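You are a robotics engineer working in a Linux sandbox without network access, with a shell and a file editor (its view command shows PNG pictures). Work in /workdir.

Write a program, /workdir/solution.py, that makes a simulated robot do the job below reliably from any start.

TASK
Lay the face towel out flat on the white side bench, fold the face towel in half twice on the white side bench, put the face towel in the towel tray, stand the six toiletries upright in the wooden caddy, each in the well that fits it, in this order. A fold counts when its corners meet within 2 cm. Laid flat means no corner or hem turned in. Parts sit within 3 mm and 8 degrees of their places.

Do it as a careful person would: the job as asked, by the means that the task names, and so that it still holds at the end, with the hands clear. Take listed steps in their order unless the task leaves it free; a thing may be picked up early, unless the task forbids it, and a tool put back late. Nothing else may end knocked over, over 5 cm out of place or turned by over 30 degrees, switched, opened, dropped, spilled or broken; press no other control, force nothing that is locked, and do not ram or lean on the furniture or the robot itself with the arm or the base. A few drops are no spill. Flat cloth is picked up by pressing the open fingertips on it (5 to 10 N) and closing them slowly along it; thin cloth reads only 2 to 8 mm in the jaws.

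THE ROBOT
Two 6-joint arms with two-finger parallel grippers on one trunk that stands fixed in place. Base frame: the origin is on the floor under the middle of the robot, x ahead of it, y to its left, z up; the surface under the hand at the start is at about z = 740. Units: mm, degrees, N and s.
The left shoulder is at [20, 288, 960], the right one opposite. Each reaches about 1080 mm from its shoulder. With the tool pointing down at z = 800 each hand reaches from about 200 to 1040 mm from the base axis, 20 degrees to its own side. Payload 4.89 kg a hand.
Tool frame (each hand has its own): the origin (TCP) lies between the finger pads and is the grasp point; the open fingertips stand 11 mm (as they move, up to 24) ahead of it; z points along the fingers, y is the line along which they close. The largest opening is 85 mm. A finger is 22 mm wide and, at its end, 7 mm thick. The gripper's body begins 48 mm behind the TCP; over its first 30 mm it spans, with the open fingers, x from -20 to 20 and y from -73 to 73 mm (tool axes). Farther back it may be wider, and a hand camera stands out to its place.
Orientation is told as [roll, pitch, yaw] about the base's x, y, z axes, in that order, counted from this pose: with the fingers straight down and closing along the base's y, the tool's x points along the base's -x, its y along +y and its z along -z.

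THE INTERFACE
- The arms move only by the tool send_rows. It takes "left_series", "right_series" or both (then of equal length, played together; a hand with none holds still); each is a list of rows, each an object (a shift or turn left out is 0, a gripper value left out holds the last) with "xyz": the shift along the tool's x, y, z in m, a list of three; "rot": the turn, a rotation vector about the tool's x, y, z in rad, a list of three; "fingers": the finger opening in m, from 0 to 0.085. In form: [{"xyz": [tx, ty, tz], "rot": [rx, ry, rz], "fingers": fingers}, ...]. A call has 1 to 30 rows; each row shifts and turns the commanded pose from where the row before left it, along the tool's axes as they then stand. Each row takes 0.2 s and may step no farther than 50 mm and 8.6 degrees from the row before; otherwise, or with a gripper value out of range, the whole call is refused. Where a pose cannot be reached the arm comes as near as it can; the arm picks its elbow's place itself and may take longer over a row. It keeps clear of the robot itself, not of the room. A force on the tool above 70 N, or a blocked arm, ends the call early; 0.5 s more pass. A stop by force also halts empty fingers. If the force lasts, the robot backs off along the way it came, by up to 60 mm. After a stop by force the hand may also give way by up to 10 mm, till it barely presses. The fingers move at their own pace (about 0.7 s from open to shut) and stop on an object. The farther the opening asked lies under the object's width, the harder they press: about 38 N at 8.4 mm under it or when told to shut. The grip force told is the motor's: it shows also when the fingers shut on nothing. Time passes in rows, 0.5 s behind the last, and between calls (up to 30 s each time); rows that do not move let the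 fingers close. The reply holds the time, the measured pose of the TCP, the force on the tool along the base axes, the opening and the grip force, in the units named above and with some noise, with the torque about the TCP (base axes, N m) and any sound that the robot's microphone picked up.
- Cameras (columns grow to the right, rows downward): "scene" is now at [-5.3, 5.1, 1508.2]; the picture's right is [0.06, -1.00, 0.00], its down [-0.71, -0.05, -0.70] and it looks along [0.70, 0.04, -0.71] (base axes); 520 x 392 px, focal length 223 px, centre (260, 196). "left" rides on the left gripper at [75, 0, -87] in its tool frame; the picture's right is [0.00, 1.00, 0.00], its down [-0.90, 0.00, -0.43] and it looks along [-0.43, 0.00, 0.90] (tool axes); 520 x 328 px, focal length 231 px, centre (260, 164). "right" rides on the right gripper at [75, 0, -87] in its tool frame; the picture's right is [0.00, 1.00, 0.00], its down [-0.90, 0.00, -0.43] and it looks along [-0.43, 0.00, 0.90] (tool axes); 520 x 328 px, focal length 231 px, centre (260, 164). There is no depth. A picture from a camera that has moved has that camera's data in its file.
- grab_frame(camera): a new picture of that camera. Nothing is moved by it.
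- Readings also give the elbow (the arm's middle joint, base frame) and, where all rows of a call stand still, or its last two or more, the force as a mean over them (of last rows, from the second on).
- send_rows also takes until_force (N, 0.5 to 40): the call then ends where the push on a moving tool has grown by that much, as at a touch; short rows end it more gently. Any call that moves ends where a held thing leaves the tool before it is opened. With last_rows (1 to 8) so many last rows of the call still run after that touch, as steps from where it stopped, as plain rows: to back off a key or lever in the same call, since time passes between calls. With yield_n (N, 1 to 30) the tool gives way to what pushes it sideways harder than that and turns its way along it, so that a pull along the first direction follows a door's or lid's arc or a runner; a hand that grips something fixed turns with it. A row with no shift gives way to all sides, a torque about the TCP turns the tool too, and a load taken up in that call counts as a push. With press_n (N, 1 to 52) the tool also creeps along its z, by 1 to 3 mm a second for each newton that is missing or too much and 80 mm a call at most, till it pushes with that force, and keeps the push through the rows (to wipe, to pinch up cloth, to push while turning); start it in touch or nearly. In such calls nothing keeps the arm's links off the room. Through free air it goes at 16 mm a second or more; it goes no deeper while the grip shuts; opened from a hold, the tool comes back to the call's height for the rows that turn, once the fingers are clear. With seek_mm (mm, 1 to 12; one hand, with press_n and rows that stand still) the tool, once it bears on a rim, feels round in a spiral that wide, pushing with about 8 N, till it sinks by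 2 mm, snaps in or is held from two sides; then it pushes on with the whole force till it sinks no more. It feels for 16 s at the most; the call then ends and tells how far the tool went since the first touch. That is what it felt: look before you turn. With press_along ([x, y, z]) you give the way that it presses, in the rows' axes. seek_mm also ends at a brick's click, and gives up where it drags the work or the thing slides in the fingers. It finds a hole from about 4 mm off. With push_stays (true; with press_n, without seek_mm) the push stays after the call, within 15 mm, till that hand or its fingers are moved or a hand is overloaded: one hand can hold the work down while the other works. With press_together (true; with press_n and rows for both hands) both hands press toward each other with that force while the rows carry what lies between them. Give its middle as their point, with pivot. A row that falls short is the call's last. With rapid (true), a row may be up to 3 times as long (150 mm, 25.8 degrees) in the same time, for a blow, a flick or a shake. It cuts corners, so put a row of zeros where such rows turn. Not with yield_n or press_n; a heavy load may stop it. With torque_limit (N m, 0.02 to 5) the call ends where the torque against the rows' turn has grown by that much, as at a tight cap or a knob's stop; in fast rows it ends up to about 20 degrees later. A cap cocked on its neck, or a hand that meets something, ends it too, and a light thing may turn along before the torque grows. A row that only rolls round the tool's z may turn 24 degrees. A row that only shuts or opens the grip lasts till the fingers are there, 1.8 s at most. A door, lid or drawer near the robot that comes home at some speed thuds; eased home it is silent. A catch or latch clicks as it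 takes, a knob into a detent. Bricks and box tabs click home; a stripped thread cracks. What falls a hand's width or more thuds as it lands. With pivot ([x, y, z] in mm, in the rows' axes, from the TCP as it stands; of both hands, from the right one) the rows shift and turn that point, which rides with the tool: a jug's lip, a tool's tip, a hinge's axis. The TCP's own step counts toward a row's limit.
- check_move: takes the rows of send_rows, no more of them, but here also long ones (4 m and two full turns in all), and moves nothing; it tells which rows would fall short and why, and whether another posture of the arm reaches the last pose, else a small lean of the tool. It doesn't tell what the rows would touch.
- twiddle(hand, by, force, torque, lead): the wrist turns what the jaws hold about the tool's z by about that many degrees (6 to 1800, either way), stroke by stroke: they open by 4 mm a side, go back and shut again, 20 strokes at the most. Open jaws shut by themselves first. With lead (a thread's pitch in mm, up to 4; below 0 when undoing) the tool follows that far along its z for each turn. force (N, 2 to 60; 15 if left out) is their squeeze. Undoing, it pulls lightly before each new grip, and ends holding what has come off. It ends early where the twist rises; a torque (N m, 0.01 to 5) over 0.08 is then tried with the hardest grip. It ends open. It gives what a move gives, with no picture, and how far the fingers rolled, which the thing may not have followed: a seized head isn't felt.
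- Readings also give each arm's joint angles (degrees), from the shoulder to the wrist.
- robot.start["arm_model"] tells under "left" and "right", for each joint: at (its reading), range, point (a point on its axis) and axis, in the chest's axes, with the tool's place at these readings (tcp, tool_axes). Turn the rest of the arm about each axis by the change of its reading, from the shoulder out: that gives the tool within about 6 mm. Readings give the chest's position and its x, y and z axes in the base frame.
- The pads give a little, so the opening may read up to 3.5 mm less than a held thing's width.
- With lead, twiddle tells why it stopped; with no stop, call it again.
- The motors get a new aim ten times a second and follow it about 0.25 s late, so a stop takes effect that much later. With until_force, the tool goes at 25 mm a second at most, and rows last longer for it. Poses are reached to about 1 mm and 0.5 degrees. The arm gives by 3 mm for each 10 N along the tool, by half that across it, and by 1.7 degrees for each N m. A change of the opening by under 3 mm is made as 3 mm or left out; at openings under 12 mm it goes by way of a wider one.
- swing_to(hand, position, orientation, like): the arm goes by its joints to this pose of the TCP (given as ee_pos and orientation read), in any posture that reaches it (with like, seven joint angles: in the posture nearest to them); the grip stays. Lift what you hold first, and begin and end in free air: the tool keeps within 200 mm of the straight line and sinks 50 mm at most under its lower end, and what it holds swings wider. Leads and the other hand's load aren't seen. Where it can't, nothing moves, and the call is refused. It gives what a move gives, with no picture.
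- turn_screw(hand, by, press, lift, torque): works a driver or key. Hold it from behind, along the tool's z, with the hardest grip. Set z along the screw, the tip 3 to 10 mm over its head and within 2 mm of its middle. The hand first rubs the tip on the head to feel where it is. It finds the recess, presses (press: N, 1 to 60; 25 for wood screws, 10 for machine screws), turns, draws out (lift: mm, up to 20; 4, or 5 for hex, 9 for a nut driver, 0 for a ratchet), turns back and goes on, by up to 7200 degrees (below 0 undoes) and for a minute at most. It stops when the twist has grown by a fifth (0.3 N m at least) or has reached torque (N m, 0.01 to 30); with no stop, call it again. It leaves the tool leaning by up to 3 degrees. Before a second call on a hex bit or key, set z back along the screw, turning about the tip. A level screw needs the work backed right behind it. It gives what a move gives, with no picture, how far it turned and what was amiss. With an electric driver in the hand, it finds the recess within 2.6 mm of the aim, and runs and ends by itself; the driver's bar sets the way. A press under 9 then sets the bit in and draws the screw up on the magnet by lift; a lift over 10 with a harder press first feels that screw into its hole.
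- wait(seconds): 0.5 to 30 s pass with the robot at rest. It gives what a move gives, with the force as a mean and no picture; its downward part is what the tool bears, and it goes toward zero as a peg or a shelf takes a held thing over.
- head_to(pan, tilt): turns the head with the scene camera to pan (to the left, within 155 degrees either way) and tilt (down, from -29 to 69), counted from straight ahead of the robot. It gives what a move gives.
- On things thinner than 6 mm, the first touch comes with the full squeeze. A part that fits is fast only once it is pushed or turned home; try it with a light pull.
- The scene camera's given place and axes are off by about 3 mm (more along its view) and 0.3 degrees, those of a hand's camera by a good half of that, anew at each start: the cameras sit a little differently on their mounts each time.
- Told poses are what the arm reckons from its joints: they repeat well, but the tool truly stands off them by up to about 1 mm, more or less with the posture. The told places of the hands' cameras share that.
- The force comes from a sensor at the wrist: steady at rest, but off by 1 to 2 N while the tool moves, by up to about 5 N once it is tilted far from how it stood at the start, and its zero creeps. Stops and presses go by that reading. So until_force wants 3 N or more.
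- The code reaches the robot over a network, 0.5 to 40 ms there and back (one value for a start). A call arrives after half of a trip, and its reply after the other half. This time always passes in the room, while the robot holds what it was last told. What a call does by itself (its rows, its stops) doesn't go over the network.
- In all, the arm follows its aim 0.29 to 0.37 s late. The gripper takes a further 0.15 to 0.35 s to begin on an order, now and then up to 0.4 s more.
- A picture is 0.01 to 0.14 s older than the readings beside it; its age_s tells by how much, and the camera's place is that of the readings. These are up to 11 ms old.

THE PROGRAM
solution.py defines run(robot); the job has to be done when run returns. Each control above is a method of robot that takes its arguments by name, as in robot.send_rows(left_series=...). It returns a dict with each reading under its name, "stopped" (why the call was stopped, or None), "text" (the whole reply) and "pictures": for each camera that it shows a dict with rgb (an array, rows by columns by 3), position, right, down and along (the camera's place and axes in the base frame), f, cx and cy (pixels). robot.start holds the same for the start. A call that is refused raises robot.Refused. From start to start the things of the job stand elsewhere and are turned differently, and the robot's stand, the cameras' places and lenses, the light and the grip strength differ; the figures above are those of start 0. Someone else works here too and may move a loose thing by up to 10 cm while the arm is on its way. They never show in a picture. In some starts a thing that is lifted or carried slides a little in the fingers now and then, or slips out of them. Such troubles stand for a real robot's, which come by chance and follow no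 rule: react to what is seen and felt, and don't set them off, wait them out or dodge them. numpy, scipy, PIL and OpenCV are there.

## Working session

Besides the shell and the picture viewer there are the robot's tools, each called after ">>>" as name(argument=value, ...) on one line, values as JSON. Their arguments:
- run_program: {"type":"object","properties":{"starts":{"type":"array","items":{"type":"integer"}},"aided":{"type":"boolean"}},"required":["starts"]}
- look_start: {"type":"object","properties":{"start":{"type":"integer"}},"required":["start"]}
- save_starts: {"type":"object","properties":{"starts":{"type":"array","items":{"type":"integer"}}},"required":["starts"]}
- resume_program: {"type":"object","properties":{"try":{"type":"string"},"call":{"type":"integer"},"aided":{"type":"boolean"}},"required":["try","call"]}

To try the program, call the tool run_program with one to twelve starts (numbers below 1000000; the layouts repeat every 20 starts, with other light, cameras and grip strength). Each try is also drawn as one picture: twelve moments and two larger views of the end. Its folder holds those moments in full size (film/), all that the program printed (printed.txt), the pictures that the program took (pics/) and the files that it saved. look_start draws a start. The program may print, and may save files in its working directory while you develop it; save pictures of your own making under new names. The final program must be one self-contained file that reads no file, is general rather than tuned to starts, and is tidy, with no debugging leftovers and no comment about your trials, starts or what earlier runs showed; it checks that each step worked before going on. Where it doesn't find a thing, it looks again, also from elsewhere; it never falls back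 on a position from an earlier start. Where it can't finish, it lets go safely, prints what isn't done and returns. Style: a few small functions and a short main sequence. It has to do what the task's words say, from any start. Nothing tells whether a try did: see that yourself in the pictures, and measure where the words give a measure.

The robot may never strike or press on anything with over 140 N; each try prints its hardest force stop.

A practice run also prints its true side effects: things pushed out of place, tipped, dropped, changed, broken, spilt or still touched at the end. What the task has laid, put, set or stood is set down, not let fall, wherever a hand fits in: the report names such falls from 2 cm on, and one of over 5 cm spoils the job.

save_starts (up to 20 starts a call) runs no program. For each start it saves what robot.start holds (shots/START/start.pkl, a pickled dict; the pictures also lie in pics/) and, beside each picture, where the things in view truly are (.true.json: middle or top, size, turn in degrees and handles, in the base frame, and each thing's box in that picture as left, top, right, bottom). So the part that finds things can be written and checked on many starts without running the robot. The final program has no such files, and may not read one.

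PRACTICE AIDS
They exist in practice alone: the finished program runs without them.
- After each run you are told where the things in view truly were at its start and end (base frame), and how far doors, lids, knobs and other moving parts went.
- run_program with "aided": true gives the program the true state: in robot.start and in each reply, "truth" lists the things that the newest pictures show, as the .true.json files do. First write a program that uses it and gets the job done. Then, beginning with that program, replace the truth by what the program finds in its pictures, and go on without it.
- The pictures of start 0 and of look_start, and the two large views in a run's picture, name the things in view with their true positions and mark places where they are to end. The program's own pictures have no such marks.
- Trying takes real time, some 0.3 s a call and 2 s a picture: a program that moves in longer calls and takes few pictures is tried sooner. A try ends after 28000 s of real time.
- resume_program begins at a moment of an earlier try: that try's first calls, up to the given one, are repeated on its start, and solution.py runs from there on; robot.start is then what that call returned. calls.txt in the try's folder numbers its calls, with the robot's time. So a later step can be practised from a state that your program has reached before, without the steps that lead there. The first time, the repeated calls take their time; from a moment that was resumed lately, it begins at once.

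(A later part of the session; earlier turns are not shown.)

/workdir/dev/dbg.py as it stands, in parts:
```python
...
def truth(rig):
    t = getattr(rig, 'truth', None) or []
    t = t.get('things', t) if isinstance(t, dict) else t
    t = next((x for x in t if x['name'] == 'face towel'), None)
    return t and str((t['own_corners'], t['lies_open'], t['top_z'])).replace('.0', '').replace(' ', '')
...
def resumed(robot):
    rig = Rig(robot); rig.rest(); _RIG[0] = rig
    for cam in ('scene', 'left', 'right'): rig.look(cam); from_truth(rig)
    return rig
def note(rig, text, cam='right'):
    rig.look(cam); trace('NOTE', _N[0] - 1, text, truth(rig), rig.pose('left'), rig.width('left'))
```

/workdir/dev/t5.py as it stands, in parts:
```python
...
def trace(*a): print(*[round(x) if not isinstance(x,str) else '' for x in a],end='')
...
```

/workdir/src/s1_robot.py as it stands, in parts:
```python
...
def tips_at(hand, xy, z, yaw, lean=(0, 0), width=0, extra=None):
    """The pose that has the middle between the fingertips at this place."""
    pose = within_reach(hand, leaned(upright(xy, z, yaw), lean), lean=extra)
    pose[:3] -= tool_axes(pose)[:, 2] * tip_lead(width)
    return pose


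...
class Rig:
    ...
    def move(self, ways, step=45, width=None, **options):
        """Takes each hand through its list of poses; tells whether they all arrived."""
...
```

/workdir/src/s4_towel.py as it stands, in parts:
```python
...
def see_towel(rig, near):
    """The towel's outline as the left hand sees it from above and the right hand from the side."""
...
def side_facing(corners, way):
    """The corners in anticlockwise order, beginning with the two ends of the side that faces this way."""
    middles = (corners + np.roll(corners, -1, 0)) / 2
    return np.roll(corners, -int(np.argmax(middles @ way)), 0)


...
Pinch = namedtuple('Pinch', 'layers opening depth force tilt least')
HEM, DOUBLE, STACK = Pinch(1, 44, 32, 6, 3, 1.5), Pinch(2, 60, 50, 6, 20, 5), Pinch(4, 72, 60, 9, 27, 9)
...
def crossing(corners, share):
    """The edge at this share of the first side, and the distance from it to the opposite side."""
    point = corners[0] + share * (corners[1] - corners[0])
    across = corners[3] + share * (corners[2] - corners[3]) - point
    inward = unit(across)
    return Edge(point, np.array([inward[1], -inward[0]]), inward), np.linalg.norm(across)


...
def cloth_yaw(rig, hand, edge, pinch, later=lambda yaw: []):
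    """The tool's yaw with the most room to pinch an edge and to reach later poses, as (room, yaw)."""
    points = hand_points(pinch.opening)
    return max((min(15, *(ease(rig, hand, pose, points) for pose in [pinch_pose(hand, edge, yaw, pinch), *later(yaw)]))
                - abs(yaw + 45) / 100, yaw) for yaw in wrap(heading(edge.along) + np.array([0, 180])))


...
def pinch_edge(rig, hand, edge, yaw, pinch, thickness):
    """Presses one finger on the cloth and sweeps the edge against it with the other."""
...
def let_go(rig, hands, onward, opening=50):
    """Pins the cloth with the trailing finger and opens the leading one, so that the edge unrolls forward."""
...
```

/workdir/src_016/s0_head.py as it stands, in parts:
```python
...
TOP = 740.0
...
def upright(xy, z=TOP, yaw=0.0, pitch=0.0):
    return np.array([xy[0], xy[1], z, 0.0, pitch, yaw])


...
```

```bash
cd /workdir; cat src/s4_towel.py src/s5_fold.py
```

```text
# ---------------------------------------------------------------- seeing the towel

TOWEL = 315.0
SPACING = 2.0

# The outline from above and from the side, the four straight sides that fit it, and how far it strays from them.
Sight = namedtuple('Sight', 'loop aslant corners stray')


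def outline(view, z=TOP + 5):
    """The towel's outline, anticlockwise in even steps, and whether all of it is in sight."""
    share = cv2.resize(view.towel(), None, fx=3, fy=3)
    patch = cv2.morphologyEx((share > 0.5).astype(np.uint8), cv2.MORPH_CLOSE, np.ones((9, 9)))
    contours = cv2.findContours(patch, cv2.RETR_EXTERNAL, cv2.CHAIN_APPROX_NONE)[0]
    contour = max(contours, key=cv2.contourArea, default=None)
    if contour is None or cv2.contourArea(contour) < 5000:
        return None, False
    pixels = (gaussian_filter1d(contour[:, 0].astype(float), 2, axis=0, mode='wrap') - 1) / 3
    loop = view.ground(pixels, z)
    run = np.r_[0, np.cumsum(np.linalg.norm(np.diff(loop, axis=0), axis=1))]
    cut_off = sample(cv2.dilate(view.hidden, np.ones((5, 5))), (pixels + 0.02 * (pixels - view.middle))[None], 1) > 0
    return np.stack([np.interp(np.arange(0, run[-1], SPACING), run, c) for c in loop.T], 1), not cut_off.any()


def overlook(hand, spot, height):
    """A pose in reach from which the spot lies in the middle of the hand camera's free view."""
    for pitch in range(10, -31, -4):
        pose = upright(spot, height, 0, pitch)
        eye, ray = np.array([[75, 0, -87], [-0.22, 0, 1]]) @ tool_axes(pose).T
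        pose[:2] -= (eye + ray * (TOP - height - eye[2]) / ray[2])[:2]
        if reach_left(hand, pose) > 5:
            break
    return pose


def see_towel(rig, near):
    """The towel's outline as the left hand sees it from above and the right hand from the side."""
    for height in (1090, 1130, 1170):
        left = overlook('left', near, height)
        rig.move({'left': [left], 'right': [overlook('right', [near[0], left[1] - 320], height)]}, width=85)
        rig.rest()
        above = rig.look('left')
        loop, whole = outline(above)
        trace('towel', whole, truth(rig))  #dbg
        centred = whole and gap(loop.mean(0), near) < 70
        near = rig.bench[:2] if loop is None else loop.mean(0)
        if centred:
            break
    if loop is None:
        raise Stuck('the towel is not on the bench')
    beside = rig.look('right')
    update(rig, [above, beside], MODELS, forget=False)
    aslant = outline(beside)[0]
    return Sight(loop, loop if aslant is None else aslant, *four_corners(loop))


def bends(loop, arm):
    """How far the outline turns outward at each of its points, between chords of this length."""
    count = int(arm / SPACING)
    return wrap(heading((np.roll(loop, -count, 0) - loop).T) - heading((loop - np.roll(loop, count, 0)).T))


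def tips(loop):
    """The indices of the outline's corners and tips."""
    bend = bends(loop, 10) + bends(loop, 24)
    return np.nonzero((bend == maximum_filter1d(bend, 21, mode='wrap')) & (bend > 85))[0]


def stretch_of(loop, first, last):
    return np.roll(loop, -first, 0)[:(last - first) % len(loop) + 1]


def sag(edge):
    """How far a stretch of outline strays from its chord."""
    along = unit(edge[-1] - edge[0])
    return abs((edge - edge[0]) @ [-along[1], along[0]]).max()


def four_corners(loop):
    """The corners of the four straight sides that fit the outline, and how far the outline strays from them."""
    box = cv2.boxPoints(cv2.minAreaRect(loop.astype(np.float32)))
    marks = sorted(int(np.argmin(np.linalg.norm(loop - corner, axis=1))) for corner in box)
    lines = []
    for first, last in zip(marks, np.roll(marks, -1)):
        side = stretch_of(loop, first, last)
        if len(side) < 20:
            return box, np.inf
        lines.append(cv2.fitLine(side[6:-6].astype(np.float32), cv2.DIST_HUBER, 0, 0.01, 0.01)[:, 0])
    corners = np.array([a[2:] + a[:2] * np.linalg.solve(np.c_[a[:2], -b[:2]] + 1e-9, b[2:] - a[2:])[0]
                        for a, b in zip(np.roll(lines, 1, 0), lines)], np.float32)
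    return corners.astype(float), max(abs(cv2.pointPolygonTest(corners, tuple(point), True)) for point in loop)


def sides(corners):
    return np.linalg.norm(np.roll(corners, -1, 0) - corners, axis=1)


def side_facing(corners, way):
    """The corners in anticlockwise order, beginning with the two ends of the side that faces this way."""
    middles = (corners + np.roll(corners, -1, 0)) / 2
    return np.roll(corners, -int(np.argmax(middles @ way)), 0)


def stage_of(rig, sight):
    """1 if the towel lies flat, 2 if folded once, 3 if folded twice, 4 if that is in the tray, else 0."""
    lengths, half = sides(side_facing(sight.corners, [1, 0])), TOWEL / 2
    tray = rig.things['tray']
    inside = abs((sight.loop - tray[:2]) @ turn(tray)[:2, :2]).max(1) < MODELS['tray'].size[0] / 2 - 4
    trace('shape', lengths, sight.stray, inside.mean())  #dbg
    if sight.stray < 9 and not inside.any():
        for stage, (across, deep) in enumerate([(TOWEL, TOWEL), (TOWEL + 5, half), (half + 2, half + 2)], 1):
            if abs(lengths - [across, deep, across, deep]).max() < 12:
                return stage
    return 4 if inside.all() and sight.stray < 12 and abs(lengths - half - 4).max() < 16 else 0


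# ---------------------------------------------------------------- handling cloth

# point: on the cloth's edge; along: the way the edge runs toward the other hand; inward: into the cloth.
Edge = namedtuple('Edge', 'point along inward')
# opening of the jaws; depth: how far inside the edge the inner finger presses, and with what force;
# tilt: the lean that brings the outer finger down to the bench; least: what the jaws read with all layers in them.
Pinch = namedtuple('Pinch', 'layers opening depth force tilt least')
HEM, DOUBLE, STACK = Pinch(1, 44, 32, 6, 3, 1.5), Pinch(2, 60, 50, 6, 20, 5), Pinch(4, 72, 60, 9, 27, 9)
TOP_LAYER = Pinch(1, 32, 50, 5, 0, 1.5)


def crossing(corners, share):
    """The edge at this share of the first side, and the distance from it to the opposite side."""
    point = corners[0] + share * (corners[1] - corners[0])
    across = corners[3] + share * (corners[2] - corners[3]) - point
    inward = unit(across)
    return Edge(point, np.array([inward[1], -inward[0]]), inward), np.linalg.norm(across)


def pinch_pose(hand, edge, yaw, pinch, z=TOP + 3, width=None):
    """The pose with the inner fingertip on the cloth at z, tilted so that the outer one comes down to the bench."""
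    width = width or pinch.opening
    tilt = min(np.arcsin(2.5 * pinch.layers / (width + 7)), np.radians(pinch.tilt))
    middle = edge.point + edge.inward * (pinch.depth - width / 2 * np.cos(tilt))
    homeward = edge.along * np.sign(edge.along @ ([60, 420 * SIDE[hand]] - middle))
    return tips_at(hand, middle, z - width / 2 * np.sin(tilt), yaw, -np.degrees(tilt) * edge.inward, width,
                   10 * homeward + 2.5 * edge.inward)


def cloth_yaw(rig, hand, edge, pinch, later=lambda yaw: []):
    """The tool's yaw with the most room to pinch an edge and to reach later poses, as (room, yaw)."""
    points = hand_points(pinch.opening)
    return max((min(15, *(ease(rig, hand, pose, points) for pose in [pinch_pose(hand, edge, yaw, pinch), *later(yaw)]))
                - abs(yaw + 45) / 100, yaw) for yaw in wrap(heading(edge.along) + np.array([0, 180])))


def holds(rig, hand, pinch):
    return pinch.least < rig.width(hand) < 30


def edge_shift(view, edge, layers):
    """How far inside its expected place the towel's edge is seen, or None."""
    across = np.arange(-30, 25, 0.5)
    spots = edge.point + across[:, None] * edge.inward + np.arange(-8, 9, 2)[:, None, None] * edge.along
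    pixels = view.pixels(np.dstack([spots, np.full(spots.shape[:2], TOP + 5.5 * layers)]))
    begins = np.argmax(sample(view.towel(), pixels) > 0.5, axis=1)
    clear = sample(view.hidden, pixels, 1)[np.arange(len(begins)), begins - 5] == 0
    found = across[begins[(begins > 5) & clear]]
    trace('edge', len(found), len(found) and np.median(found))  #dbg
    return np.median(found) if len(found) > 3 else None


def pinch_edge(rig, hand, edge, yaw, pinch, thickness):
    """Presses one finger on the cloth and sweeps the edge against it with the other."""
    if not travel(rig, hand, pinch_pose(hand, edge, yaw, pinch, TOP + 70), pinch.opening):
        return False
    rig.rest()
    shift = edge_shift(rig.look(hand), edge, pinch.layers)
    if shift is None:
        return False
    edge = edge._replace(point=edge.point + shift * edge.inward)
    widths = np.linspace(pinch.opening, 4 * pinch.layers, 9)
    poses = [pinch_pose(hand, edge, yaw, pinch, TOP + thickness, width) for width in widths]
    if not rig.move({hand: [shifted(poses[0], up=15), poses[0]]}, step=20):
        return False
    closing = [{**rows_between(a, b, 1)[0], 'fingers': width / 1000} for a, b, width in zip(poses, poses[1:], widths[1:])]
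    rig.send({hand: [{}] * (4 + thickness // 4) + closing
              + [{'fingers': 0, 'xyz': [0.001, 0, 0]}, {'xyz': [-0.001, 0, 0]}, {}]}, press_n=pinch.force)
    trace('pinched', hand, rig.width(hand), rig.pose(hand), rig.force(hand), rig.now['stopped'])  #dbg
    return holds(rig, hand, pinch)


def pinch_both(rig, edges, yaws, thickness):
    """Pinches the nearer edge, leans that hand out of the way, and pinches the other."""
    first, second = sorted(HANDS, key=lambda hand: edges[hand].point[0])
    rig.move({hand: [tips_at(hand, edges[hand].point + [0, 230 * SIDE[hand]], 910, yaws[hand])] for hand in HANDS})
    if not pinch_edge(rig, first, edges[first], yaws[first], HEM, thickness):
        return False
    if gap(edges[first].point, edges[second].point) < 260:
        away = unit(unit(edges[first].point - edges[second].point) + [0, 0.5 * SIDE[first]])
        rig.move({first: [leaned(shifted(rig.pose(first), 10 * away, 5), 25 * away)]})
    return pinch_edge(rig, second, edges[second], yaws[second], HEM, thickness)


def let_go(rig, hands, onward, opening=50):
    """Pins the cloth with the trailing finger and opens the leading one, so that the edge unrolls forward."""
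    series = {}
    for hand in hands:
        widths = np.linspace(min(rig.width(hand), opening), opening, 6)
        step = np.r_[onward, 0] @ tool_axes(rig.pose(hand)) * (widths[1] - widths[0]) / 2000
        series[hand] = [{}] * 3 + [{'fingers': width / 1000, 'xyz': step.tolist()} for width in widths[1:]] + [{}] * 2
    rig.send(series, press_n=3)
    rig.move({hand: [shifted(rig.pose(hand), up=up) for up in (25, 120)] for hand in hands}, step=25)


# ---------------------------------------------------------------- the tray

def see_tray(rig):
    for _ in range(2):
        rig.move({'left': [overlook('left', rig.things['tray'], 990)]}, width=85)
        rig.rest()
        pose = find([rig.look('left')], 'tray', rig.bench, rig.things['tray'])
        if pose is not None:
            rig.things['tray'] = pose
            return pose
        survey(rig, ['tray'], forget=False)
    raise Stuck('the tray is not to be found')


def slide_tray(rig, goal):
    """Slides the tray along the bench by its near rim until it is seen at the goal."""
    def rim(pose, yaw):
        return tips_at('left', pose[:2] - 110.5 * toward(yaw), TOP + 12, yaw - 90)

    for _ in range(4):
        tray = see_tray(rig)
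        yaw, twist = wrap(tray[5], 90), wrap(goal[5] - tray[5], 90)
        trace('tray', tray, goal)  #dbg
        if gap(tray, goal) < 8 and abs(twist) < 3:
            return
        start = rim(tray, yaw)
        if travel(rig, 'left', shifted(start, up=25), 22) and rig.move({'left': [start]}, step=5, until_force=6):
            rig.grip(['left'], 0)
            if rig.width('left') > 1 and rig.move({'left': [rim(goal, yaw + twist)]}, step=15):
                rig.things['tray'] = goal
            rig.grip(['left'], 16)
        rig.move({'left': [shifted(rig.pose('left'), up=80)]})
    raise Stuck('the tray does not slide')


def far_corner(rig):
    """Where the tray is least in the way."""
    return upright(placed([BENCH[0] / 2 - 125, BENCH[1] / 2 - 102, 0], rig.bench), yaw=rig.bench[5])


# ---------------------------------------------------------------- laying it flat

def free_place(rig):
    """The middle of the clearest place at the bench's front for the flat towel and the hands around it."""
    middles = np.linspace(-250, 300, 276)
    rooms = 30 - abs(middles) / 100
    for name, pose in rig.things.items():
        rim = placed(oblong(*MODELS[name].size[:2], 0, 1), pose)
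        rim = (np.linspace(rim, np.roll(rim, 1, 0), 30).reshape(-1, 3) - rig.bench[:3]) @ turn(rig.bench)
        aside = abs(rim[:, 1] - middles[:, None]) - TOWEL / 2 - (55 if name in TOILETRIES else 25)
        rooms = np.minimum(rooms, np.maximum(aside, rim[:, 0] + BENCH[0] / 2 - TOWEL - 60).min(1))
    for hand in HANDS:
        far = [placed([TOWEL - BENCH[0] / 2, middle + TOWEL / 2 * SIDE[hand], 0], rig.bench) for middle in middles]
        rooms = np.minimum(rooms, [reach_left(hand, upright(xy, TOP + 30)) + 10 for xy in far])
    trace('place', rooms.max(), middles[rooms.argmax()])  #dbg
    return placed([(TOWEL - BENCH[0]) / 2 + 12, middles[rooms.argmax()], 0], rig.bench)[:2]


def edge_at(loop, index, way):
    """The edge that leaves a tip of the outline forward (1) or backward (-1)."""
    along = unit(loop[(index + 20 * way) % len(loop)] - loop[(index + 2 * way) % len(loop)])
    return Edge(loop[(index + 7 * way) % len(loop)], along, way * np.array([-along[1], along[0]]))


def tip_pairs(loop, aslant):
    """Pairs of tips to lift the towel by, with their promise: low, sharp ones with a hem between rank first."""
    fine, coarse = bends(loop, 8), bends(loop, 24)
    worth = {}
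    for k in tips(loop):
        parallax = np.linalg.norm(aslant - loop[k], axis=1).min()
        worth[k] = min(fine[k] / 55, 1) * min(coarse[k] / 85, 1) / (1 + (parallax / 20) ** 2)
    for first, last in itertools.permutations(worth, 2):
        between, length = stretch_of(loop, first, last), gap(loop[first], loop[last])
        if len(between) < len(loop) / 2 and 140 < length < TOWEL + 20:
            hem = np.exp(-(sag(between) / 25) ** 2 - ((length - TOWEL) / 40) ** 2)
            promise = (worth[first] + worth[last]) * (1 + 2 * hem) - between[:, 0].mean() / 1000
            yield promise, (edge_at(loop, first, 1), edge_at(loop, last, -1))


def straightening(edges, hand):
    """The turn of a hand that brings its edge in line with the other hand, and both across the bench."""
    chord = heading(edges['right'].point - edges['left'].point)
    return wrap(-90 - chord) + wrap(chord + 90 - 90 * SIDE[hand] - heading(edges[hand].along))


def plan_lift(rig, pair, place):
    """Shares two edges between the hands and chooses their yaws, as (room, edges, yaws)."""
    options = []
    ends = {hand: place + [TOWEL / 2 - 28, (TOWEL / 2 - 15) * SIDE[hand]] for hand in HANDS}
    for edges in (dict(zip(HANDS, pair)), dict(zip(HANDS, pair[::-1]))):
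        rooms, yaws = zip(*(cloth_yaw(rig, hand, edges[hand], HEM, lambda yaw: [
            tips_at(hand, ends[hand], TOP + 10, yaw + straightening(edges, hand))]) for hand in HANDS))
        across = unit(edges['left'].point - edges['right'].point)[1]
        if across > -0.6:
            options.append((min(rooms), across, edges, dict(zip(HANDS, yaws))))
    room, _, edges, yaws = max(options, key=lambda option: option[0] + 5 * option[1])
    trace('pair', room, edges['left'].point, edges['right'].point, yaws)  #dbg
    return room, edges, yaws


def hang_out(rig, edges, yaws, place):
    """Lifts the towel, turns it to hang across the bench and pulls its top edge straight."""
    start = {hand: rig.pose(hand) for hand in HANDS}
    chord = start['left'][:2] - start['right'][:2]
    middle, half = start['right'][:2] + chord / 2, np.linalg.norm(chord) / 2
    ways = {hand: [shifted(start[hand], up=60)] for hand in HANDS}
    for hand, share in itertools.product(HANDS, (0.25, 0.5, 0.75, 1)):
        spoke = toward(heading(chord) + share * wrap(90 - heading(chord)))
        xy = middle + share * (place - [60, 0] - middle) + SIDE[hand] * (half - 4) * spoke
        ways[hand].append(np.r_[xy, np.interp(share, (0, 0.5, 1), (830, 1040, 1095)), (1 - share) * start[hand][3:5],
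                                yaws[hand] + share * straightening(edges, hand)])
    if rig.move(ways) and all(holds(rig, hand, HEM) for hand in HANDS):
        rig.rest()
        rig.move({hand: [shifted(ways[hand][-1], [0, (TOWEL / 2 - half + 4) * SIDE[hand]])] for hand in HANDS},
                 step=5, until_force=4)
        trace('stretched', gap(rig.pose('left'), rig.pose('right')), rig.force('left'), rig.force('right'), rig.width('left'), rig.width('right'))  #dbg


def draw_over_edge(rig, place):
    """Lowers the hanging towel in front of the bench and draws it up over the edge to its place."""
    front, end = rig.bench[0] - BENCH[0] / 2, place[0] + TOWEL / 2 - 28
    half = gap(rig.pose('left'), rig.pose('right')) / 2 - 2
    path = [(front - 55, 1060), (front - 55, 790), (front + 145, 772), (end - 15, 770), (end, TOP + 10)]
    rig.move({hand: [tips_at(hand, (x, place[1] + half * SIDE[hand]), z, rig.pose(hand)[5]) for x, z in path]
              for hand in HANDS})


def spread(rig, sight, misses):
    """Hangs the towel out by two of its tips and lays it down again; tells whether it got hold of them."""
    if gap(rig.things['tray'], far_corner(rig)) > 15:
        slide_tray(rig, far_corner(rig))
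    place = free_place(rig)
    plans = [(promise, *plan_lift(rig, pair, place)) for promise, pair in tip_pairs(sight.loop, sight.aslant)]
    plans = sorted((plan for plan in plans if plan[1] > -3), key=lambda plan: -plan[0] - min(plan[1] - 5, 0) / 5)
    if not plans:
        return False
    edges, yaws = plans[misses // 2 % len(plans)][2:]
    taken = pinch_both(rig, edges, yaws, 21)
    if taken:
        hang_out(rig, edges, yaws, place)
        draw_over_edge(rig, place)
    let_go(rig, HANDS, [1, 0])
    return taken


def shake_out(rig, sight):
    """Lifts the towel by a corner of its top layer, so that its folds fall open, and lays it along the front."""
    edge = edge_at(sight.loop, int(np.argmax(sight.loop @ [-1, 0.7])), 1)
    yaw = cloth_yaw(rig, 'left', edge, TOP_LAYER)[1]
    park(rig, 'right')
    taken = pinch_edge(rig, 'left', edge, yaw, TOP_LAYER, 28)
    if taken:
        front = placed([100 - BENCH[0] / 2, 0, 0], rig.bench)[:2]
        way = [(edge.point, 900), (front + [0, 20], 1170), (front + [0, 70], 960), (front + [0, 270], TOP + 15)]
        rig.move({'left': [tips_at('left', xy, z, yaw) for xy, z in way]}, step=35)
    let_go(rig, ['left'], -edge.inward)
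    return taken


# ---------------------------------------------------------------- folding

LANDING = {1: -11, 2: -6}


def fold_over(rig, crossings, yaws, pinch):
    """Carries pinched edges over in an arc, lays them by sight on the edges opposite and slips out."""
    def at(hand, run, height, lean):
        edge = crossings[hand][0]
        return tips_at(hand, edge.point + run * edge.inward, TOP + height, yaws[hand], lean * edge.inward)

    ends = {hand: length - pinch.depth - LANDING[pinch.layers] for hand, (_, length) in crossings.items()}
    arc = [(0.17, 45, 0), (0.33, 103, 10), (0.54, 123, 25), (0.75, 88, 38), (0.9, 45, 45)]
    rig.move({hand: [at(hand, share * ends[hand], *rest) for share, *rest in arc] for hand in ends}, step=30)
    rig.rest()
    for hand, (edge, length) in crossings.items():
        opposite = Edge(edge.point + length * edge.inward, edge.along, -edge.inward)
        ends[hand] -= edge_shift(rig.look(hand), opposite, pinch.layers) or 0
    low = 11 + 9 * pinch.layers
    rig.move({hand: [at(hand, ends[hand], low, 45)] for hand in ends}, step=10)
    rig.look('scene'); trace('before', truth(rig), {h: at(h, ends[h], low, 45)[:3] + 24 * tool_axes(rig.pose(h))[:, 2] for h in ends}, [rig.width(h) for h in ends])  #dbg
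    rig.grip(ends, 14 + 5 * pinch.layers)
    rig.move({hand: [at(hand, ends[hand] + pinch.depth + 15, low, 45)] for hand in ends}, step=8)
    rig.move({hand: [at(hand, ends[hand] + pinch.depth + 30, 140, 20)] for hand in ends})


def fold_toward_front(rig, corners):
    """Lays the far hem on the near one with both hands."""
    corners = side_facing(corners, [1, 0])
    crossings = {'left': crossing(corners, 0.95), 'right': crossing(corners, 0.05)}
    edges = {hand: edge for hand, (edge, _) in crossings.items()}
    yaws = {hand: cloth_yaw(rig, hand, edges[hand], HEM)[1] for hand in HANDS}
    if pinch_both(rig, edges, yaws, 9):
        fold_over(rig, crossings, yaws, HEM)
    else:
        let_go(rig, HANDS, -edges['left'].inward)


def fold_toward_left(rig, corners):
    """Lays the strip's right end on its left end."""
    edge, length = crossing(side_facing(corners, [0, -1]), 0.48)
    yaw = cloth_yaw(rig, 'left', edge, DOUBLE)[1]
    park(rig, 'right')
    if pinch_edge(rig, 'left', edge, yaw, DOUBLE, 15):
        fold_over(rig, {'left': (edge, length)}, {'left': yaw}, DOUBLE)
    else:
        let_go(rig, ['left'], -edge.inward)


def draw_into_tray(rig, corners):
    """Sets the tray behind the folded towel and draws the towel in, flat, by its far crease."""
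    edge, length = crossing(side_facing(corners, [1, 0]), 0.5)
    onward = -edge.inward
    park(rig, 'right')
    behind = edge.point + 150 * onward
    slide_tray(rig, upright((min(behind[0], far_corner(rig)[0]), behind[1]), yaw=heading(onward)))
    yaw = cloth_yaw(rig, 'left', edge, STACK)[1]
    if pinch_edge(rig, 'left', edge, yaw, STACK, 28):
        start = edge.point - (STACK.depth - 5) * onward
        end = rig.things['tray'][:2] + (length / 2 - STACK.depth + 8) * onward
        way = [(start + 10 * onward, 25), (start + 50 * onward, 50), (end - 70 * onward, 45), (end - 15 * onward, 35), (end, 20)]
        rig.move({'left': [tips_at('left', xy, TOP + z, yaw) for xy, z in way]}, step=15)
    let_go(rig, ['left'], onward, 60)


def put_towel_away(rig):
    """Goes through the towel's steps; each look decides whether to go on, to try again or to begin anew."""
    home, near = rig.things['tray'], rig.bench[:2]
    slide_tray(rig, far_corner(rig))
    done = rounds = misses = 0
    spoiled = False
    for _ in range(40):
        sight = see_towel(rig, near)
        stage, near = stage_of(rig, sight), sight.loop.mean(0)
        spoiled = stage > done + 1 or stage == 0 and (spoiled or done > 0 or rounds > 5)
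        done = 0 if spoiled else stage
        trace('stage', stage, done)  #dbg
        if CYCLE(rig, done, spoiled): done, spoiled = 0, True  #dbg
        if done == 4:
            return slide_tray(rig, home)
        if done:
            (fold_toward_front, fold_toward_left, draw_into_tray)[done - 1](rig, sight.corners)
        elif spoiled:
            spoiled, rounds = not shake_out(rig, sight), 0
        else:
            misses, rounds = 0 if spread(rig, sight, misses) else misses + 1, rounds + 1
    raise Stuck('the towel is not folded in the tray')
```

```bash
cd /workdir; cat dev/t7.py dev/m_fold.py dev/dbg.py dev/build.sh dev/lib.py dev/lg.sh dev/ed.py
```

```text
from lib import *
def looks(run):
    """per decisive look: n, truth, shape, stage, events after"""
    out=[]; n=None; cur=None; var=''
    for l in open(f'/workdir/runs/{run}/log.txt'):
        w=l.split()
        if w[1]=='look': n=int(w[2])
        if w[1]=='towel': cur=dict(n=n,t=eval(w[3]) if w[3]!='None' else None,pin=[],before=None,edge=[],clock=w[0])
        if w[1]=='shape': cur['shape']=' '.join(w[2:4])
        if w[1]=='stage': cur['stage']=int(w[2]); cur['done']=int(w[3]); out.append(cur)
        if w[1]=='pinched' and out: out[-1]['pin'].append((w[2][0],float(w[3]),eval(w[4])))
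        if w[1]=='edge' and out: out[-1]['edge'].append(w[3] if w[2]!='0' else 'x')
        if w[1]=='variant': var=w[2]
        if w[1]=='stage': cur['var']=var
        if w[1]=='before' and out: out[-1]['before']=w[2:]
    return out
def offs(t):
    C=np.array(t[0]); o=np.argsort(C[:,2])
    if t[1]>0.4: # strip: pair corners
        L=C[np.argsort(-C[:,1])]; return 'L%s R%s'%tuple(tuple((p[np.argmax(p[:,2])]-p[np.argmin(p[:,2])]).tolist()) for p in (L[:2],L[2:]))
    return '%s spread %.0f'%(str((C[o[1:]]-C[o[0]]).tolist()).replace(' ',''),max(gap(a,b) for a in C for b in C))
def tile(run,s,half=180,k=0.6):
    v=look(run,s['n']); loop,_=outline(v); c=loop.mean(0)
    im,to=topdown(v,c,half,k,745); im=np.clip((im/255.)**0.8*1.15*255,0,255).astype(np.uint8)
    if s['t']:
        for i,c in enumerate(s['t'][0]): cv2.circle(im,to(c),1,(0,0,255),-1)
    for h,w,p in s['pin']: cv2.circle(im,to(p),2,(0,255,255),-1); cv2.putText(im,'%s%.0f'%(h.upper(),w),to(p),0,.4,(0,255,255))
    cv2.putText(im,run[9:]+' %s s%d'%(s['t'] and s['t'][1],s['stage']),(2,12),0,.42,(255,0,0)); return im
if __name__=='__main__':
  ims=[]; cols=int(sys.argv[1]); runs=[r.split('/')[-1] for a in sys.argv[2:] for r in sorted(glob.glob('/workdir/runs/'+a))]
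  for run in runs:
    S=looks(run); print(run[9:],' '.join('%s:%d%s'%(s['t'] and s['t'][1],s['stage'],'!'*any(p[1]<1.5 for p in s['pin'])) for s in S))
    for k,s in enumerate(S):
        if k and 0<S[k-1]['done']<4 and s['t']: print('  ',s['var'],S[k-1]['done'],'->',s['stage'],s['shape'],'w',[p[1] for p in S[k-1]['pin']],'e',','.join(S[k-1]['edge']),offs(s['t']))
    if cols:
        row=[tile(run,s) for s in S[-cols:]]; ims+=row+[np.zeros_like(row[0])]*(cols-len(row))
  if cols: mont(ims,'/workdir/v/m.png',cols*max(1,8//cols),1)
def run(robot):
    rig = Rig(robot)
    locate_bench(rig)
    survey(rig, list(MODELS))
    calibrate(rig, 'left', 'tray'); calibrate(rig, 'right', 'caddy')
    try:
        put_towel_away(rig)
    except Stuck as e:
        print(e)
_C = [0]
def CYCLE(rig, done, spoiled):
    global DOUBLE, STACK
    if rig.now['clock'] > 620 and done in (0, 4): raise Stuck('enough')
    if done == 1:
        _C[0] += 1
        k = (_C[0] + int(rig.robot.start['left_ee_pos'][0])) % 2
        DOUBLE, STACK = ((Pinch(2, 60, 50, 6, 20, 5), Pinch(4, 72, 60, 9, 27, 9)), (Pinch(2, 48, 38, 6, 20, 5), Pinch(4, 62, 50, 9, 27, 9)))[k]
        trace('variant', k)
    return done == 4
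import pickle, time, os
_T0 = time.time(); _LOG = open('log.txt', 'w'); _N = [0]; _RIG = [None]
def _fmt(a):
    if isinstance(a, dict): return ' '.join(k[0] + _fmt(v) for k, v in a.items())
    if isinstance(a, (np.ndarray, list, tuple)): return '[' + ','.join(_fmt(x) for x in a) + ']'
    if isinstance(a, (float, np.floating)): return ('%.2f' if abs(a) < 1 else '%.1f' if abs(a) < 100 else '%.0f') % a
    return str(a)
def trace(*a):
    r = _RIG[0]; print('%d/%d' % (r.now['clock'] if r else 0, time.time() - _T0), *[_fmt(x) for x in a], file=_LOG, flush=True)
def keep(rig, cam, pic, offset):
    _RIG[0] = rig
    pickle.dump({'pic': pic, 'offset': offset, 'bench': rig.bench, 'things': rig.things, 'truth': getattr(rig, 'truth', None), 'last': {k: v for k, v in rig.now.items() if k not in ('pictures', 'arm_model')}}, open('look_%03d_%s.pkl' % (_N[0], cam), 'wb'))
    trace('look', _N[0], cam); _N[0] += 1
def truth(rig):
    t = getattr(rig, 'truth', None) or []
    t = t.get('things', t) if isinstance(t, dict) else t
    t = next((x for x in t if x['name'] == 'face towel'), None)
    return t and str((t['own_corners'], t['lies_open'], t['top_z'])).replace('.0', '').replace(' ', '')
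TRUE = {'toner bottle': 'toner bottle', 'face oil bottle': 'face oil', 'mask brush': 'mask brush', 'mask jar': 'mask jar', 'wrapped face soap': 'face soap', 'balm stick': 'balm stick', 'wooden caddy': 'caddy', 'towel tray': 'tray'}
def from_truth(rig):
    t = rig.truth; t = t.get('things', t) if isinstance(t, dict) else t
    for x in t:
        c = x.get('centre') or x.get('top')
        if x['name'] in TRUE: rig.things[TRUE[x['name']]] = upright(c, yaw=x['yaw'])
        if x['name'] == 'white side bench': rig.bench = upright(c)
        if x['name'] == 'pink pyjama shorts': rig.bench = upright((round((c[0] + 126) / 50) * 50 - 2.5, c[1] + 606))
def resumed(robot):
    rig = Rig(robot); rig.rest(); _RIG[0] = rig
    for cam in ('scene', 'left', 'right'): rig.look(cam); from_truth(rig)
    return rig
def note(rig, text, cam='right'):
    rig.look(cam); trace('NOTE', _N[0] - 1, text, truth(rig), rig.pose('left'), rig.width('left'))
#!/bin/bash
# build.sh [main.py]   : development build with tracing;  build.sh final : stripped build
cd /workdir
if [ "$1" = final ]; then cat src/s[0-9]*.py | grep -v '#dbg$' > solution.py
else cat src/s[0-9]*.py dev/dbg.py ${1:+dev/$1} > solution.py; fi
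python3 -m py_compile solution.py && wc -l solution.py
import glob, pickle, sys, time
def trace(*a): pass
for f in sorted(glob.glob('/workdir/src/s[0-9]*.py')): exec(compile(open(f).read(), f, 'exec'))
from layouts import layout, ITEMS as NAMES
from mont import mont
np.set_printoptions(precision=1, suppress=True, linewidth=200)
def load(f): return pickle.load(open(f, 'rb'))
def view_of(d, bench=None):
    v = View(d['pic'], bench); v.rgb = d['pic']['rgb']; l = d['last']
    for h in HANDS: v.hide_hand(np.r_[l[h + '_ee_pos'], l[h + '_orientation']], l[h + '_gripper_width'])
    return v
def overlay(v, parts, pose, half=45, k=3, text=''):
    c = np.round(v.pixels(placed(np.vstack([p[1] for p in parts]).mean(0), pose))).astype(int)
    M = np.array([[k, 0, -k * (c[0] - half)], [0, k, -k * (c[1] - half)]], float)
    im = cv2.warpAffine(v.rgb[..., ::-1], M, (2 * half * k, 2 * half * k), flags=cv2.INTER_CUBIC)
    P, N = edges(v, parts, pose, v.hidden)
    for u in v.pixels(placed(P, pose)):
        q = np.round(M @ [*u, 1]).astype(int)
        if 0 <= q[0] < im.shape[1] and 0 <= q[1] < im.shape[0]: im[q[1], q[0]] = (0, 0, 255)
    cv2.putText(im, text, (2, 12), 0, .42, (255, 0, 0)); return im
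def look(run, n):
    d = load(glob.glob(f'/workdir/runs/{run}/look_{n:03d}*')[0]); v = view_of(d, d.get('bench')); v.calibrated = d.get('offset') is not None; v.eye = v.eye + (d['offset'] if v.calibrated else 0); v.d = d
    v.tool = {h: np.r_[d['last'][h + '_ee_pos'], d['last'][h + '_orientation']] for h in HANDS}; return v
def draw(v, items, k=2):
    im = cv2.resize(v.rgb[..., ::-1], None, fx=k, fy=k, interpolation=cv2.INTER_CUBIC)
    for parts, pose in items:
        P, N = edges(v, parts, pose, v.hidden)
        for u in v.pixels(placed(P, pose)): cv2.circle(im, tuple(np.round((u + .5) * k - .5).astype(int).tolist()), 0, (0, 0, 255), -1)
    return im
def topdown(v, c, half=220, k=1.0, z=745):
    n = int(2 * half * k); a = (half - (np.arange(n) + .5) / k)
    grid = np.stack(np.meshgrid(c[0] + a, c[1] + a, [z], indexing='ij'), -1)[:, :, 0]
    px = v.pixels(grid).astype(np.float32)
    im = cv2.remap(np.ascontiguousarray(v.rgb[..., ::-1]), px[..., 0], px[..., 1], cv2.INTER_CUBIC)
    to = lambda p: (int((half - (p[1] - c[1])) * k), int((half - (p[0] - c[0])) * k))
    return im, to
#!/bin/bash
# lg.sh run pattern
for r in /workdir/runs/$1*; do echo "== $(basename $r)"; grep -E "$2" $r/log.txt | cut -c1-${3:-150}; done
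def sub(p, *pairs):
    p='/workdir/src/'+p; s=open(p).read()
    for a,b in pairs:
        assert s.count(a)==1,(p,a,s.count(a)); s=s.replace(a,b)
    open(p,'w').write(s)
def redef(p, name, text):
    """replace a top-level def"""
    import re
    p='/workdir/src/'+p; s=open(p).read()
    m=re.search(r'^def %s\(.*?(?=^\S|\Z)'%name, s, re.S|re.M) if False else None
    a=s.index('def %s('%name); m=re.search(r'\n\n\n(?=\S)|\n*\Z', s[a:]); b=a+m.start()
    s=s[:a]+text.strip('\n')+s[b:] if text.strip() else s[:a]+s[b:].lstrip('\n')
    open(p,'w').write(s)
```

```bash
cd /workdir; ls runs | tail -8; R=$(ls -d runs/019*2 | head -1); echo $R; grep -nE "stage|pinched|tray \[" $R/log.txt | head -24 | cut -c1-140; head -3 $R/calls.txt | cut -c1-200; cat dev/m_x.py; cat dev/n1.py
```

```text
018_start4
018_start9
019_start10
019_start11
019_start17
019_start2
019_start5
019_start7
runs/019_start2
16:4/8 find tray [0.74,[780,455,740,0.00,0.00,-3.4]]
27:7/13 find tray [0.87,[779,454,740,0.00,0.00,-3.5]]
38:11/17 find tray [0.63,[781,454,740,0.00,0.00,-3.5]]
42:16/22 find tray [0.90,[779,453,740,0.00,0.00,-3.5]]
46:19/26 find tray [0.90,[779,455,740,0.00,0.00,-3.5]]
50:23/30 find tray [0.89,[778,455,740,0.00,0.00,-3.5]]
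67:38/49 find tray [0.93,[779,454,740,0.00,0.00,-3.5]]
68:38/49 tray [779,454,740,0.00,0.00,-3.5] [863,528,740,0.00,0.00,-0.21]
76:53/65 find tray [0.94,[864,528,740,0.00,0.00,-0.52]]
77:53/65 tray [864,528,740,0.00,0.00,-0.52] [863,528,740,0.00,0.00,-0.21]
92:60/74 find tray [0.58,[865,527,740,0.00,0.00,-0.41]]
94:60/74 stage 0 0
108:74/91 pinched right 4.3 [609,288,767,-2.8,0.00,8.5] [-0.20,1.4,6.1] None
115:86/126 pinched left 3.7 [752,200,770,-2.9,-0.20,-42.4] [1.7,0.70,5.5] None
132:108/198 find tray [0.58,[864,526,740,0.00,0.00,-0.58]]
134:108/198 stage 0 0
146:122/220 pinched right 4.3 [526,262,767,-2.6,0.10,14.8] [-0.20,1.3,5.6] None
152:131/251 pinched left 4.3 [795,289,767,-3.2,-0.20,-5.0] [-0.30,1.5,6.1] None
169:151/310 find tray [0.58,[864,527,740,0.00,0.00,-0.44]]
171:151/310 stage 1 1
179:164/325 pinched right 3.1 [801,34.1,771,-3.1,0.20,-91.4] [0.70,2.7,6.9] None
185:174/347 pinched left 3.7 [809,315,770,-3.0,-0.30,-91.1] [-0.30,-2.5,6.5] None
210:193/382 find tray [0.37,[864,527,740,0.00,0.00,-0.49]]
212:193/382 stage 2 2
1 0.0 s grab_frame
2 2.6 s send_rows
3 2.6 s grab_frame
def run(robot):
    rig = resumed(robot)
    corners, stray = four_corners(outline(rig.look('left'))[0]); note(rig, 'start', 'left')
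    edge, length = crossing(side_facing(corners, [0, 1]), 0.5)
    front = rig.bench[0] - BENCH[0] / 2
    tray = upright((max(edge.point[0], front + 112), edge.point[1] + 45 + 112))
    park(rig, 'right')
    slide_tray(rig, tray)
    rig.move({'right': [upright((front - 60, edge.point[1] - 90), 830, 25, -45)]})
    yaw = cloth_yaws(rig, 'left', edge, STACK)[1]
    ok = pinch_edge(rig, 'left', edge, yaw, STACK, 24); note(rig, 'pinched')
    end = tray[:2] + [0, length / 2 - STACK.depth + 5]
    start = rig.pose('left')
    way = [tips_at(start[:2] + [0, 10], TOP + 25, yaw), tips_at(start[:2] + [0, 50], TOP + 50, yaw)]
    rig.move({'left': way}, step=15); note(rig, 'raised')
    rig.move({'left': [tips_at(end - [0, 70], TOP + 45, yaw)]}, step=15); note(rig, 'over')
    rig.move({'left': [tips_at(end - [0, 15], TOP + 35, yaw), tips_at(end, TOP + 20, yaw)]}, step=15); note(rig, 'there')
    let_go(rig, ['left'], [0, 1], 60); note(rig, 'free')
    see_towel(rig, tray[:2]); note(rig, 'end', 'left')
from lib import *
ims=[]; cols=0
for run in sys.argv[1:]:
    print(run); n=0
    for l in open(f'/workdir/runs/{run}/log.txt'):
        w=l.split()
        if w[1]!='NOTE': continue
        t=eval(w[4]); C=np.array(t[0]) if t else None
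        print('  ',w[3],w[4].split(']],')[0][2:], 'spread',None if C is None else round(max(gap(a,b) for a in C for b in C)),' '.join(w[5:]))
        v=look(run,int(w[2])); m=v.mask('teal'); ys,xs=np.nonzero(cv2.erode(m.astype(np.uint8),np.ones((3,3))))
        cx,cy=(xs.min()+xs.max())/2,(ys.min()+ys.max())/2; k=min(290/(np.ptp(xs)+30),220/(np.ptp(ys)+30))
        im=cv2.warpAffine(v.rgb[...,::-1],np.array([[k,0,145-k*cx],[0,k,110-k*cy]]),(290,220),flags=cv2.INTER_CUBIC)
        im=np.clip((im/255.)**0.8*1.15*255,0,255).astype(np.uint8)
        cv2.putText(im,w[3],(2,12),0,.45,(0,0,255)); ims.append(im); n+=1
    cols=max(cols,n)
mont(ims,'/workdir/v/m.png',min(cols,7),1)
```

```bash
cd /workdir; R=runs/019_start2; grep -nE "stage|pinched|tray \[" $R/log.txt | sed -n 25,34p | cut -c1-140; awk '$2>225 && $2<275' $R/calls.txt | tr '\n' ';'
```

```text
219:206/402 pinched left 8.7 [592,58.5,770,19.7,-0.30,-1.1] [-2.9,0.40,9.0] None
242:223/443 find tray [0.34,[864,527,740,0.00,0.00,-0.57]]
244:223/443 stage 3 3
248:230/449 find tray [0.95,[864,528,740,0.00,0.00,-0.44]]
249:230/449 tray [864,528,740,0.00,0.00,-0.44] [830,247,740,0.00,0.00,-3.2]
257:247/467 find tray [0.95,[831,248,740,0.00,0.00,-3.3]]
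258:247/467 tray [831,248,740,0.00,0.00,-3.3] [830,247,740,0.00,0.00,-3.2]
264:258/491 pinched left 13.6 [633,258,771,-25.6,0.30,-93.1] [0.10,0.50,9.7] None
281:275/531 find tray [0.32,[834,249,740,0.00,0.00,-3.4]]
283:275/531 stage 0 0
142 226.6 s send_rows;143 229.0 s send_rows;144 230.1 s wait;145 230.1 s grab_frame;146 233.5 s send_rows;147 235.2 s send_rows;148 236.6 s send_rows;149 241.1 s send_rows;150 242.3 s send_rows;151 243.4 s send_rows;152 246.5 s send_rows;153 247.5 s wait;154 247.5 s grab_frame;155 250.8 s send_rows;156 251.9 s wait;157 251.9 s grab_frame;158 253.2 s send_rows;159 258.9 s send_rows;160 263.9 s send_rows;161 266.6 s send_rows;162 268.3 s send_rows;163 271.7 s send_rows;164 272.7 s wait;165 272.7 s grab_frame;166 274.7 s send_rows;
```

```bash
cd /workdir; cat > dev/m_x.py <<'E'
def CYCLE(*a): return False
def run(robot):
    rig = resumed(robot)
    t = eval(truth(rig)); near = np.array(t[0])[0, :2] + [80, -80]
    sight = see_towel(rig, near); corners = sight.corners; note(rig, 'start', 'left')
    edge, length = crossing(side_facing(corners, [1, 0]), 0.5)
    onward = -edge.inward
    rig.move({'right': [upright((edge.point[0] - 40, edge.point[1] - 260), 850, 90, -35)]})
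    yaw = cloth_yaw(rig, 'left', edge, STACK)[1]
    pinch_edge(rig, 'left', edge, yaw, STACK, 28); note(rig, 'pinched')
    start = edge.point - (STACK.depth - 5) * onward
    end = rig.things['tray'][:2] + (length / 2 - STACK.depth + 8) * onward
    way = [(start + 10 * onward, 25), (start + 50 * onward, 50), (end - 70 * onward, 45), (end - 15 * onward, 35), (end, 20)]
    for k, (xy, z) in enumerate(way):
        rig.move({'left': [tips_at('left', xy, TOP + z, yaw)]}, step=15)
        if k != 3: note(rig, 'w%d' % k)
    let_go(rig, ['left'], onward, 60); note(rig, 'free')
E
dev/build.sh m_x.py
```

```text
1297 solution.py
```

>>> resume_program(try="019_start2", call=154, aided=true)

```text
start 2: the program ran to its end; ended at 282 s after 28 calls; force stops 0; side effects: none; picture: runs/020_start2/film.png
truly, at the start (base frame, mm): face towel middle [673.0, 178.0, 763.0], its own corners [[779.0, 213.0, 745.0], [672.0, 140.0, 742.0], [728.0, 100.0, 743.0], [589.0, 313.0, 743.0]], 25% lying open; white side bench top [748.0, 140.0, 740.0], turned 90.0 degrees; towel tray top [778.0, 455.0, 744.0], turned -93.0 degrees; wooden caddy middle [822.0, -114.0, 751.0], turned -1.0 degrees; toner bottle middle [638.0, -86.0, 782.0], turned 65.0 degrees; face oil bottle middle [556.0, -306.0, 777.0], turned 68.0 degrees; mask brush middle [609.0, -277.0, 779.0], turned -56.0 degrees; mask jar middle [659.0, -193.0, 758.0], turned -21.0 degrees; wrapped face soap middle [884.0, -232.0, 759.0], turned -162.0 degrees; balm stick middle [538.0, -173.0, 767.0], turned 66.0 degrees; pink pyjama shorts middle [621.0, -466.0, 781.0], its own corners (two of the hem, then the upper outer ends) [[577.0, -451.0, 745.0], [585.0, -562.0, 746.0], [698.0, -566.0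, 745.0], [720.0, -437.0, 747.0]], the middle of its top edge [649.0, -532.0, 745.0], 17% lying open; towel tray middle [778.0, 455.0, 751.0], turned -93.0 degrees; washing basket middle [625.0, -486.0, 780.0], turned -90.0 degrees
truly, at the end (base frame, mm): face towel middle [831.0, 252.0, 757.0], its own corners [[765.0, 330.0, 753.0], [769.0, 338.0, 759.0], [760.0, 325.0, 766.0], [752.0, 327.0, 749.0]], 27% lying open; white side bench top [748.0, 140.0, 740.0], turned 90.0 degrees; towel tray top [831.0, 250.0, 744.0], turned -93.0 degrees; wooden caddy middle [822.0, -114.0, 751.0], turned -1.0 degrees; toner bottle middle [638.0, -86.0, 782.0], turned 65.0 degrees; face oil bottle middle [556.0, -306.0, 777.0], turned 68.0 degrees; mask brush middle [609.0, -277.0, 779.0], turned -56.0 degrees; mask jar middle [659.0, -193.0, 758.0], turned -21.0 degrees; balm stick middle [538.0, -173.0, 767.0], turned 66.0 degrees; towel tray middle [831.0, 250.0, 751.0], turned -93.0 degrees; light switch rocker middle [986.0, 450.0, 1143.0], turned to 7.0 degrees (shut -7.0, open 7.0)
truly, parts that move: light switch rocker turns from -7 (shut) to 7 (open) degrees: 7 at the start, 7 to 7 on the way, 7 at the end
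```

```bash
cd /workdir/dev; python3 n1.py 020_start2
```

```text
020_start2
   start [519,335,748],[531,344,755],[528,333,761],[523,338,743 spread 15 [639,256,1090,0.20,10.0,0.10] 85.2
   pinched [522,338,748],[533,346,755],[530,335,761],[526,340,743 spread 14 [635,259,770,-25.9,-0.20,-93.4] 15.2
   w0 [540,341,748],[551,350,755],[546,338,761],[544,343,743 spread 14 [634,259,785,-0.10,0.20,-93.1] 13.9
   w1 [594,338,748],[603,347,755],[594,336,762],[598,341,743 spread 14 [677,256,814,0.30,-0.20,-93.5] 13.9
   w2 [713,334,772],[721,343,783],[712,333,793],[698,333,767 spread 25 [792,251,809,0.00,0.30,-93.4] 13.9
   w4 [767,328,753],[771,337,760],[762,323,766],[754,325,749 spread 21 [862,247,786,-0.10,-0.20,-93.2] 13.9
   free [765,330,753],[769,338,759],[760,325,766],[752,327,749 spread 20 [885,245,903,-0.20,-0.10,-93.1] 60.5
```

View /workdir/v/m.png

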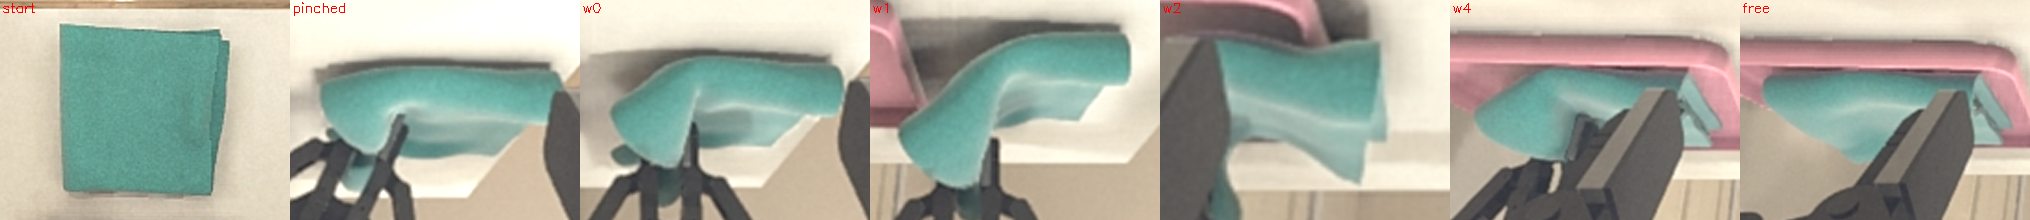

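```bash
cd /workdir; cat > dev/m_x.py <<'E'
def CYCLE(*a): return False
def pick():
    import os
    for k in range(99):
        try: os.mkdir('/tmp/variant_%d' % k); return k
        except FileExistsError: pass
def run(robot):
    rig = resumed(robot); K = pick(); trace('variant', K)
    t = eval(truth(rig)); near = np.array(t[0])[0, :2] + [80, -80]
    sight = see_towel(rig, near); corners = sight.corners; note(rig, 'start%d' % K, 'left')
    P = Pinch(4, 62, 50, 9, 27, 9)
    edge, length = crossing(side_facing(corners, [1, 0]), 0.66 if K == 2 else 0.5)
    onward = -edge.inward
    rig.move({'right': [upright((edge.point[0] - 10, edge.point[1] - 300), 900, 90, -25)]})
    yaw = cloth_yaw(rig, 'left', edge, P)[1]
    pinch_edge(rig, 'left', edge, yaw, P, 28); note(rig, 'pinched')
    start = edge.point - (P.depth - 5) * onward
    end = rig.things['tray'][:2] + (length / 2 - P.depth + 8) * onward
    if K == 2: end = end + [0, 25]
    D = (end - start) @ onward
    way = {0: [(10, 25, 0), (45, 60, 0), (D - 110, 105, 10), (D - 70, 105, 10), (D - 25, 60, 5), (D, 20, 0)],
           1: [(0, 60, 0), (0, 150, 30), (D - 90, 150, 30), (D - 70, 110, 30), (D - 25, 60, 15), (D + 5, 22, 0)],
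           2: [(10, 25, 0), (50, 50, 0), (D - 110, 48, 0), (D - 70, 45, 0), (D - 15, 35, 0), (D, 20, 0)]}[K]
    for k, (s, z, lean) in enumerate(way):
        rig.move({'left': [tips_at('left', start + (end - start) * s / D, TOP + z, yaw, lean * onward)]}, step=15)
        if k in (1, 2, 3, 4): note(rig, 'w%d' % k)
    let_go(rig, ['left'], onward, 60); note(rig, 'free')
E
rm -rf /tmp/variant_*; dev/build.sh m_x.py
```

```text
1307 solution.py
```

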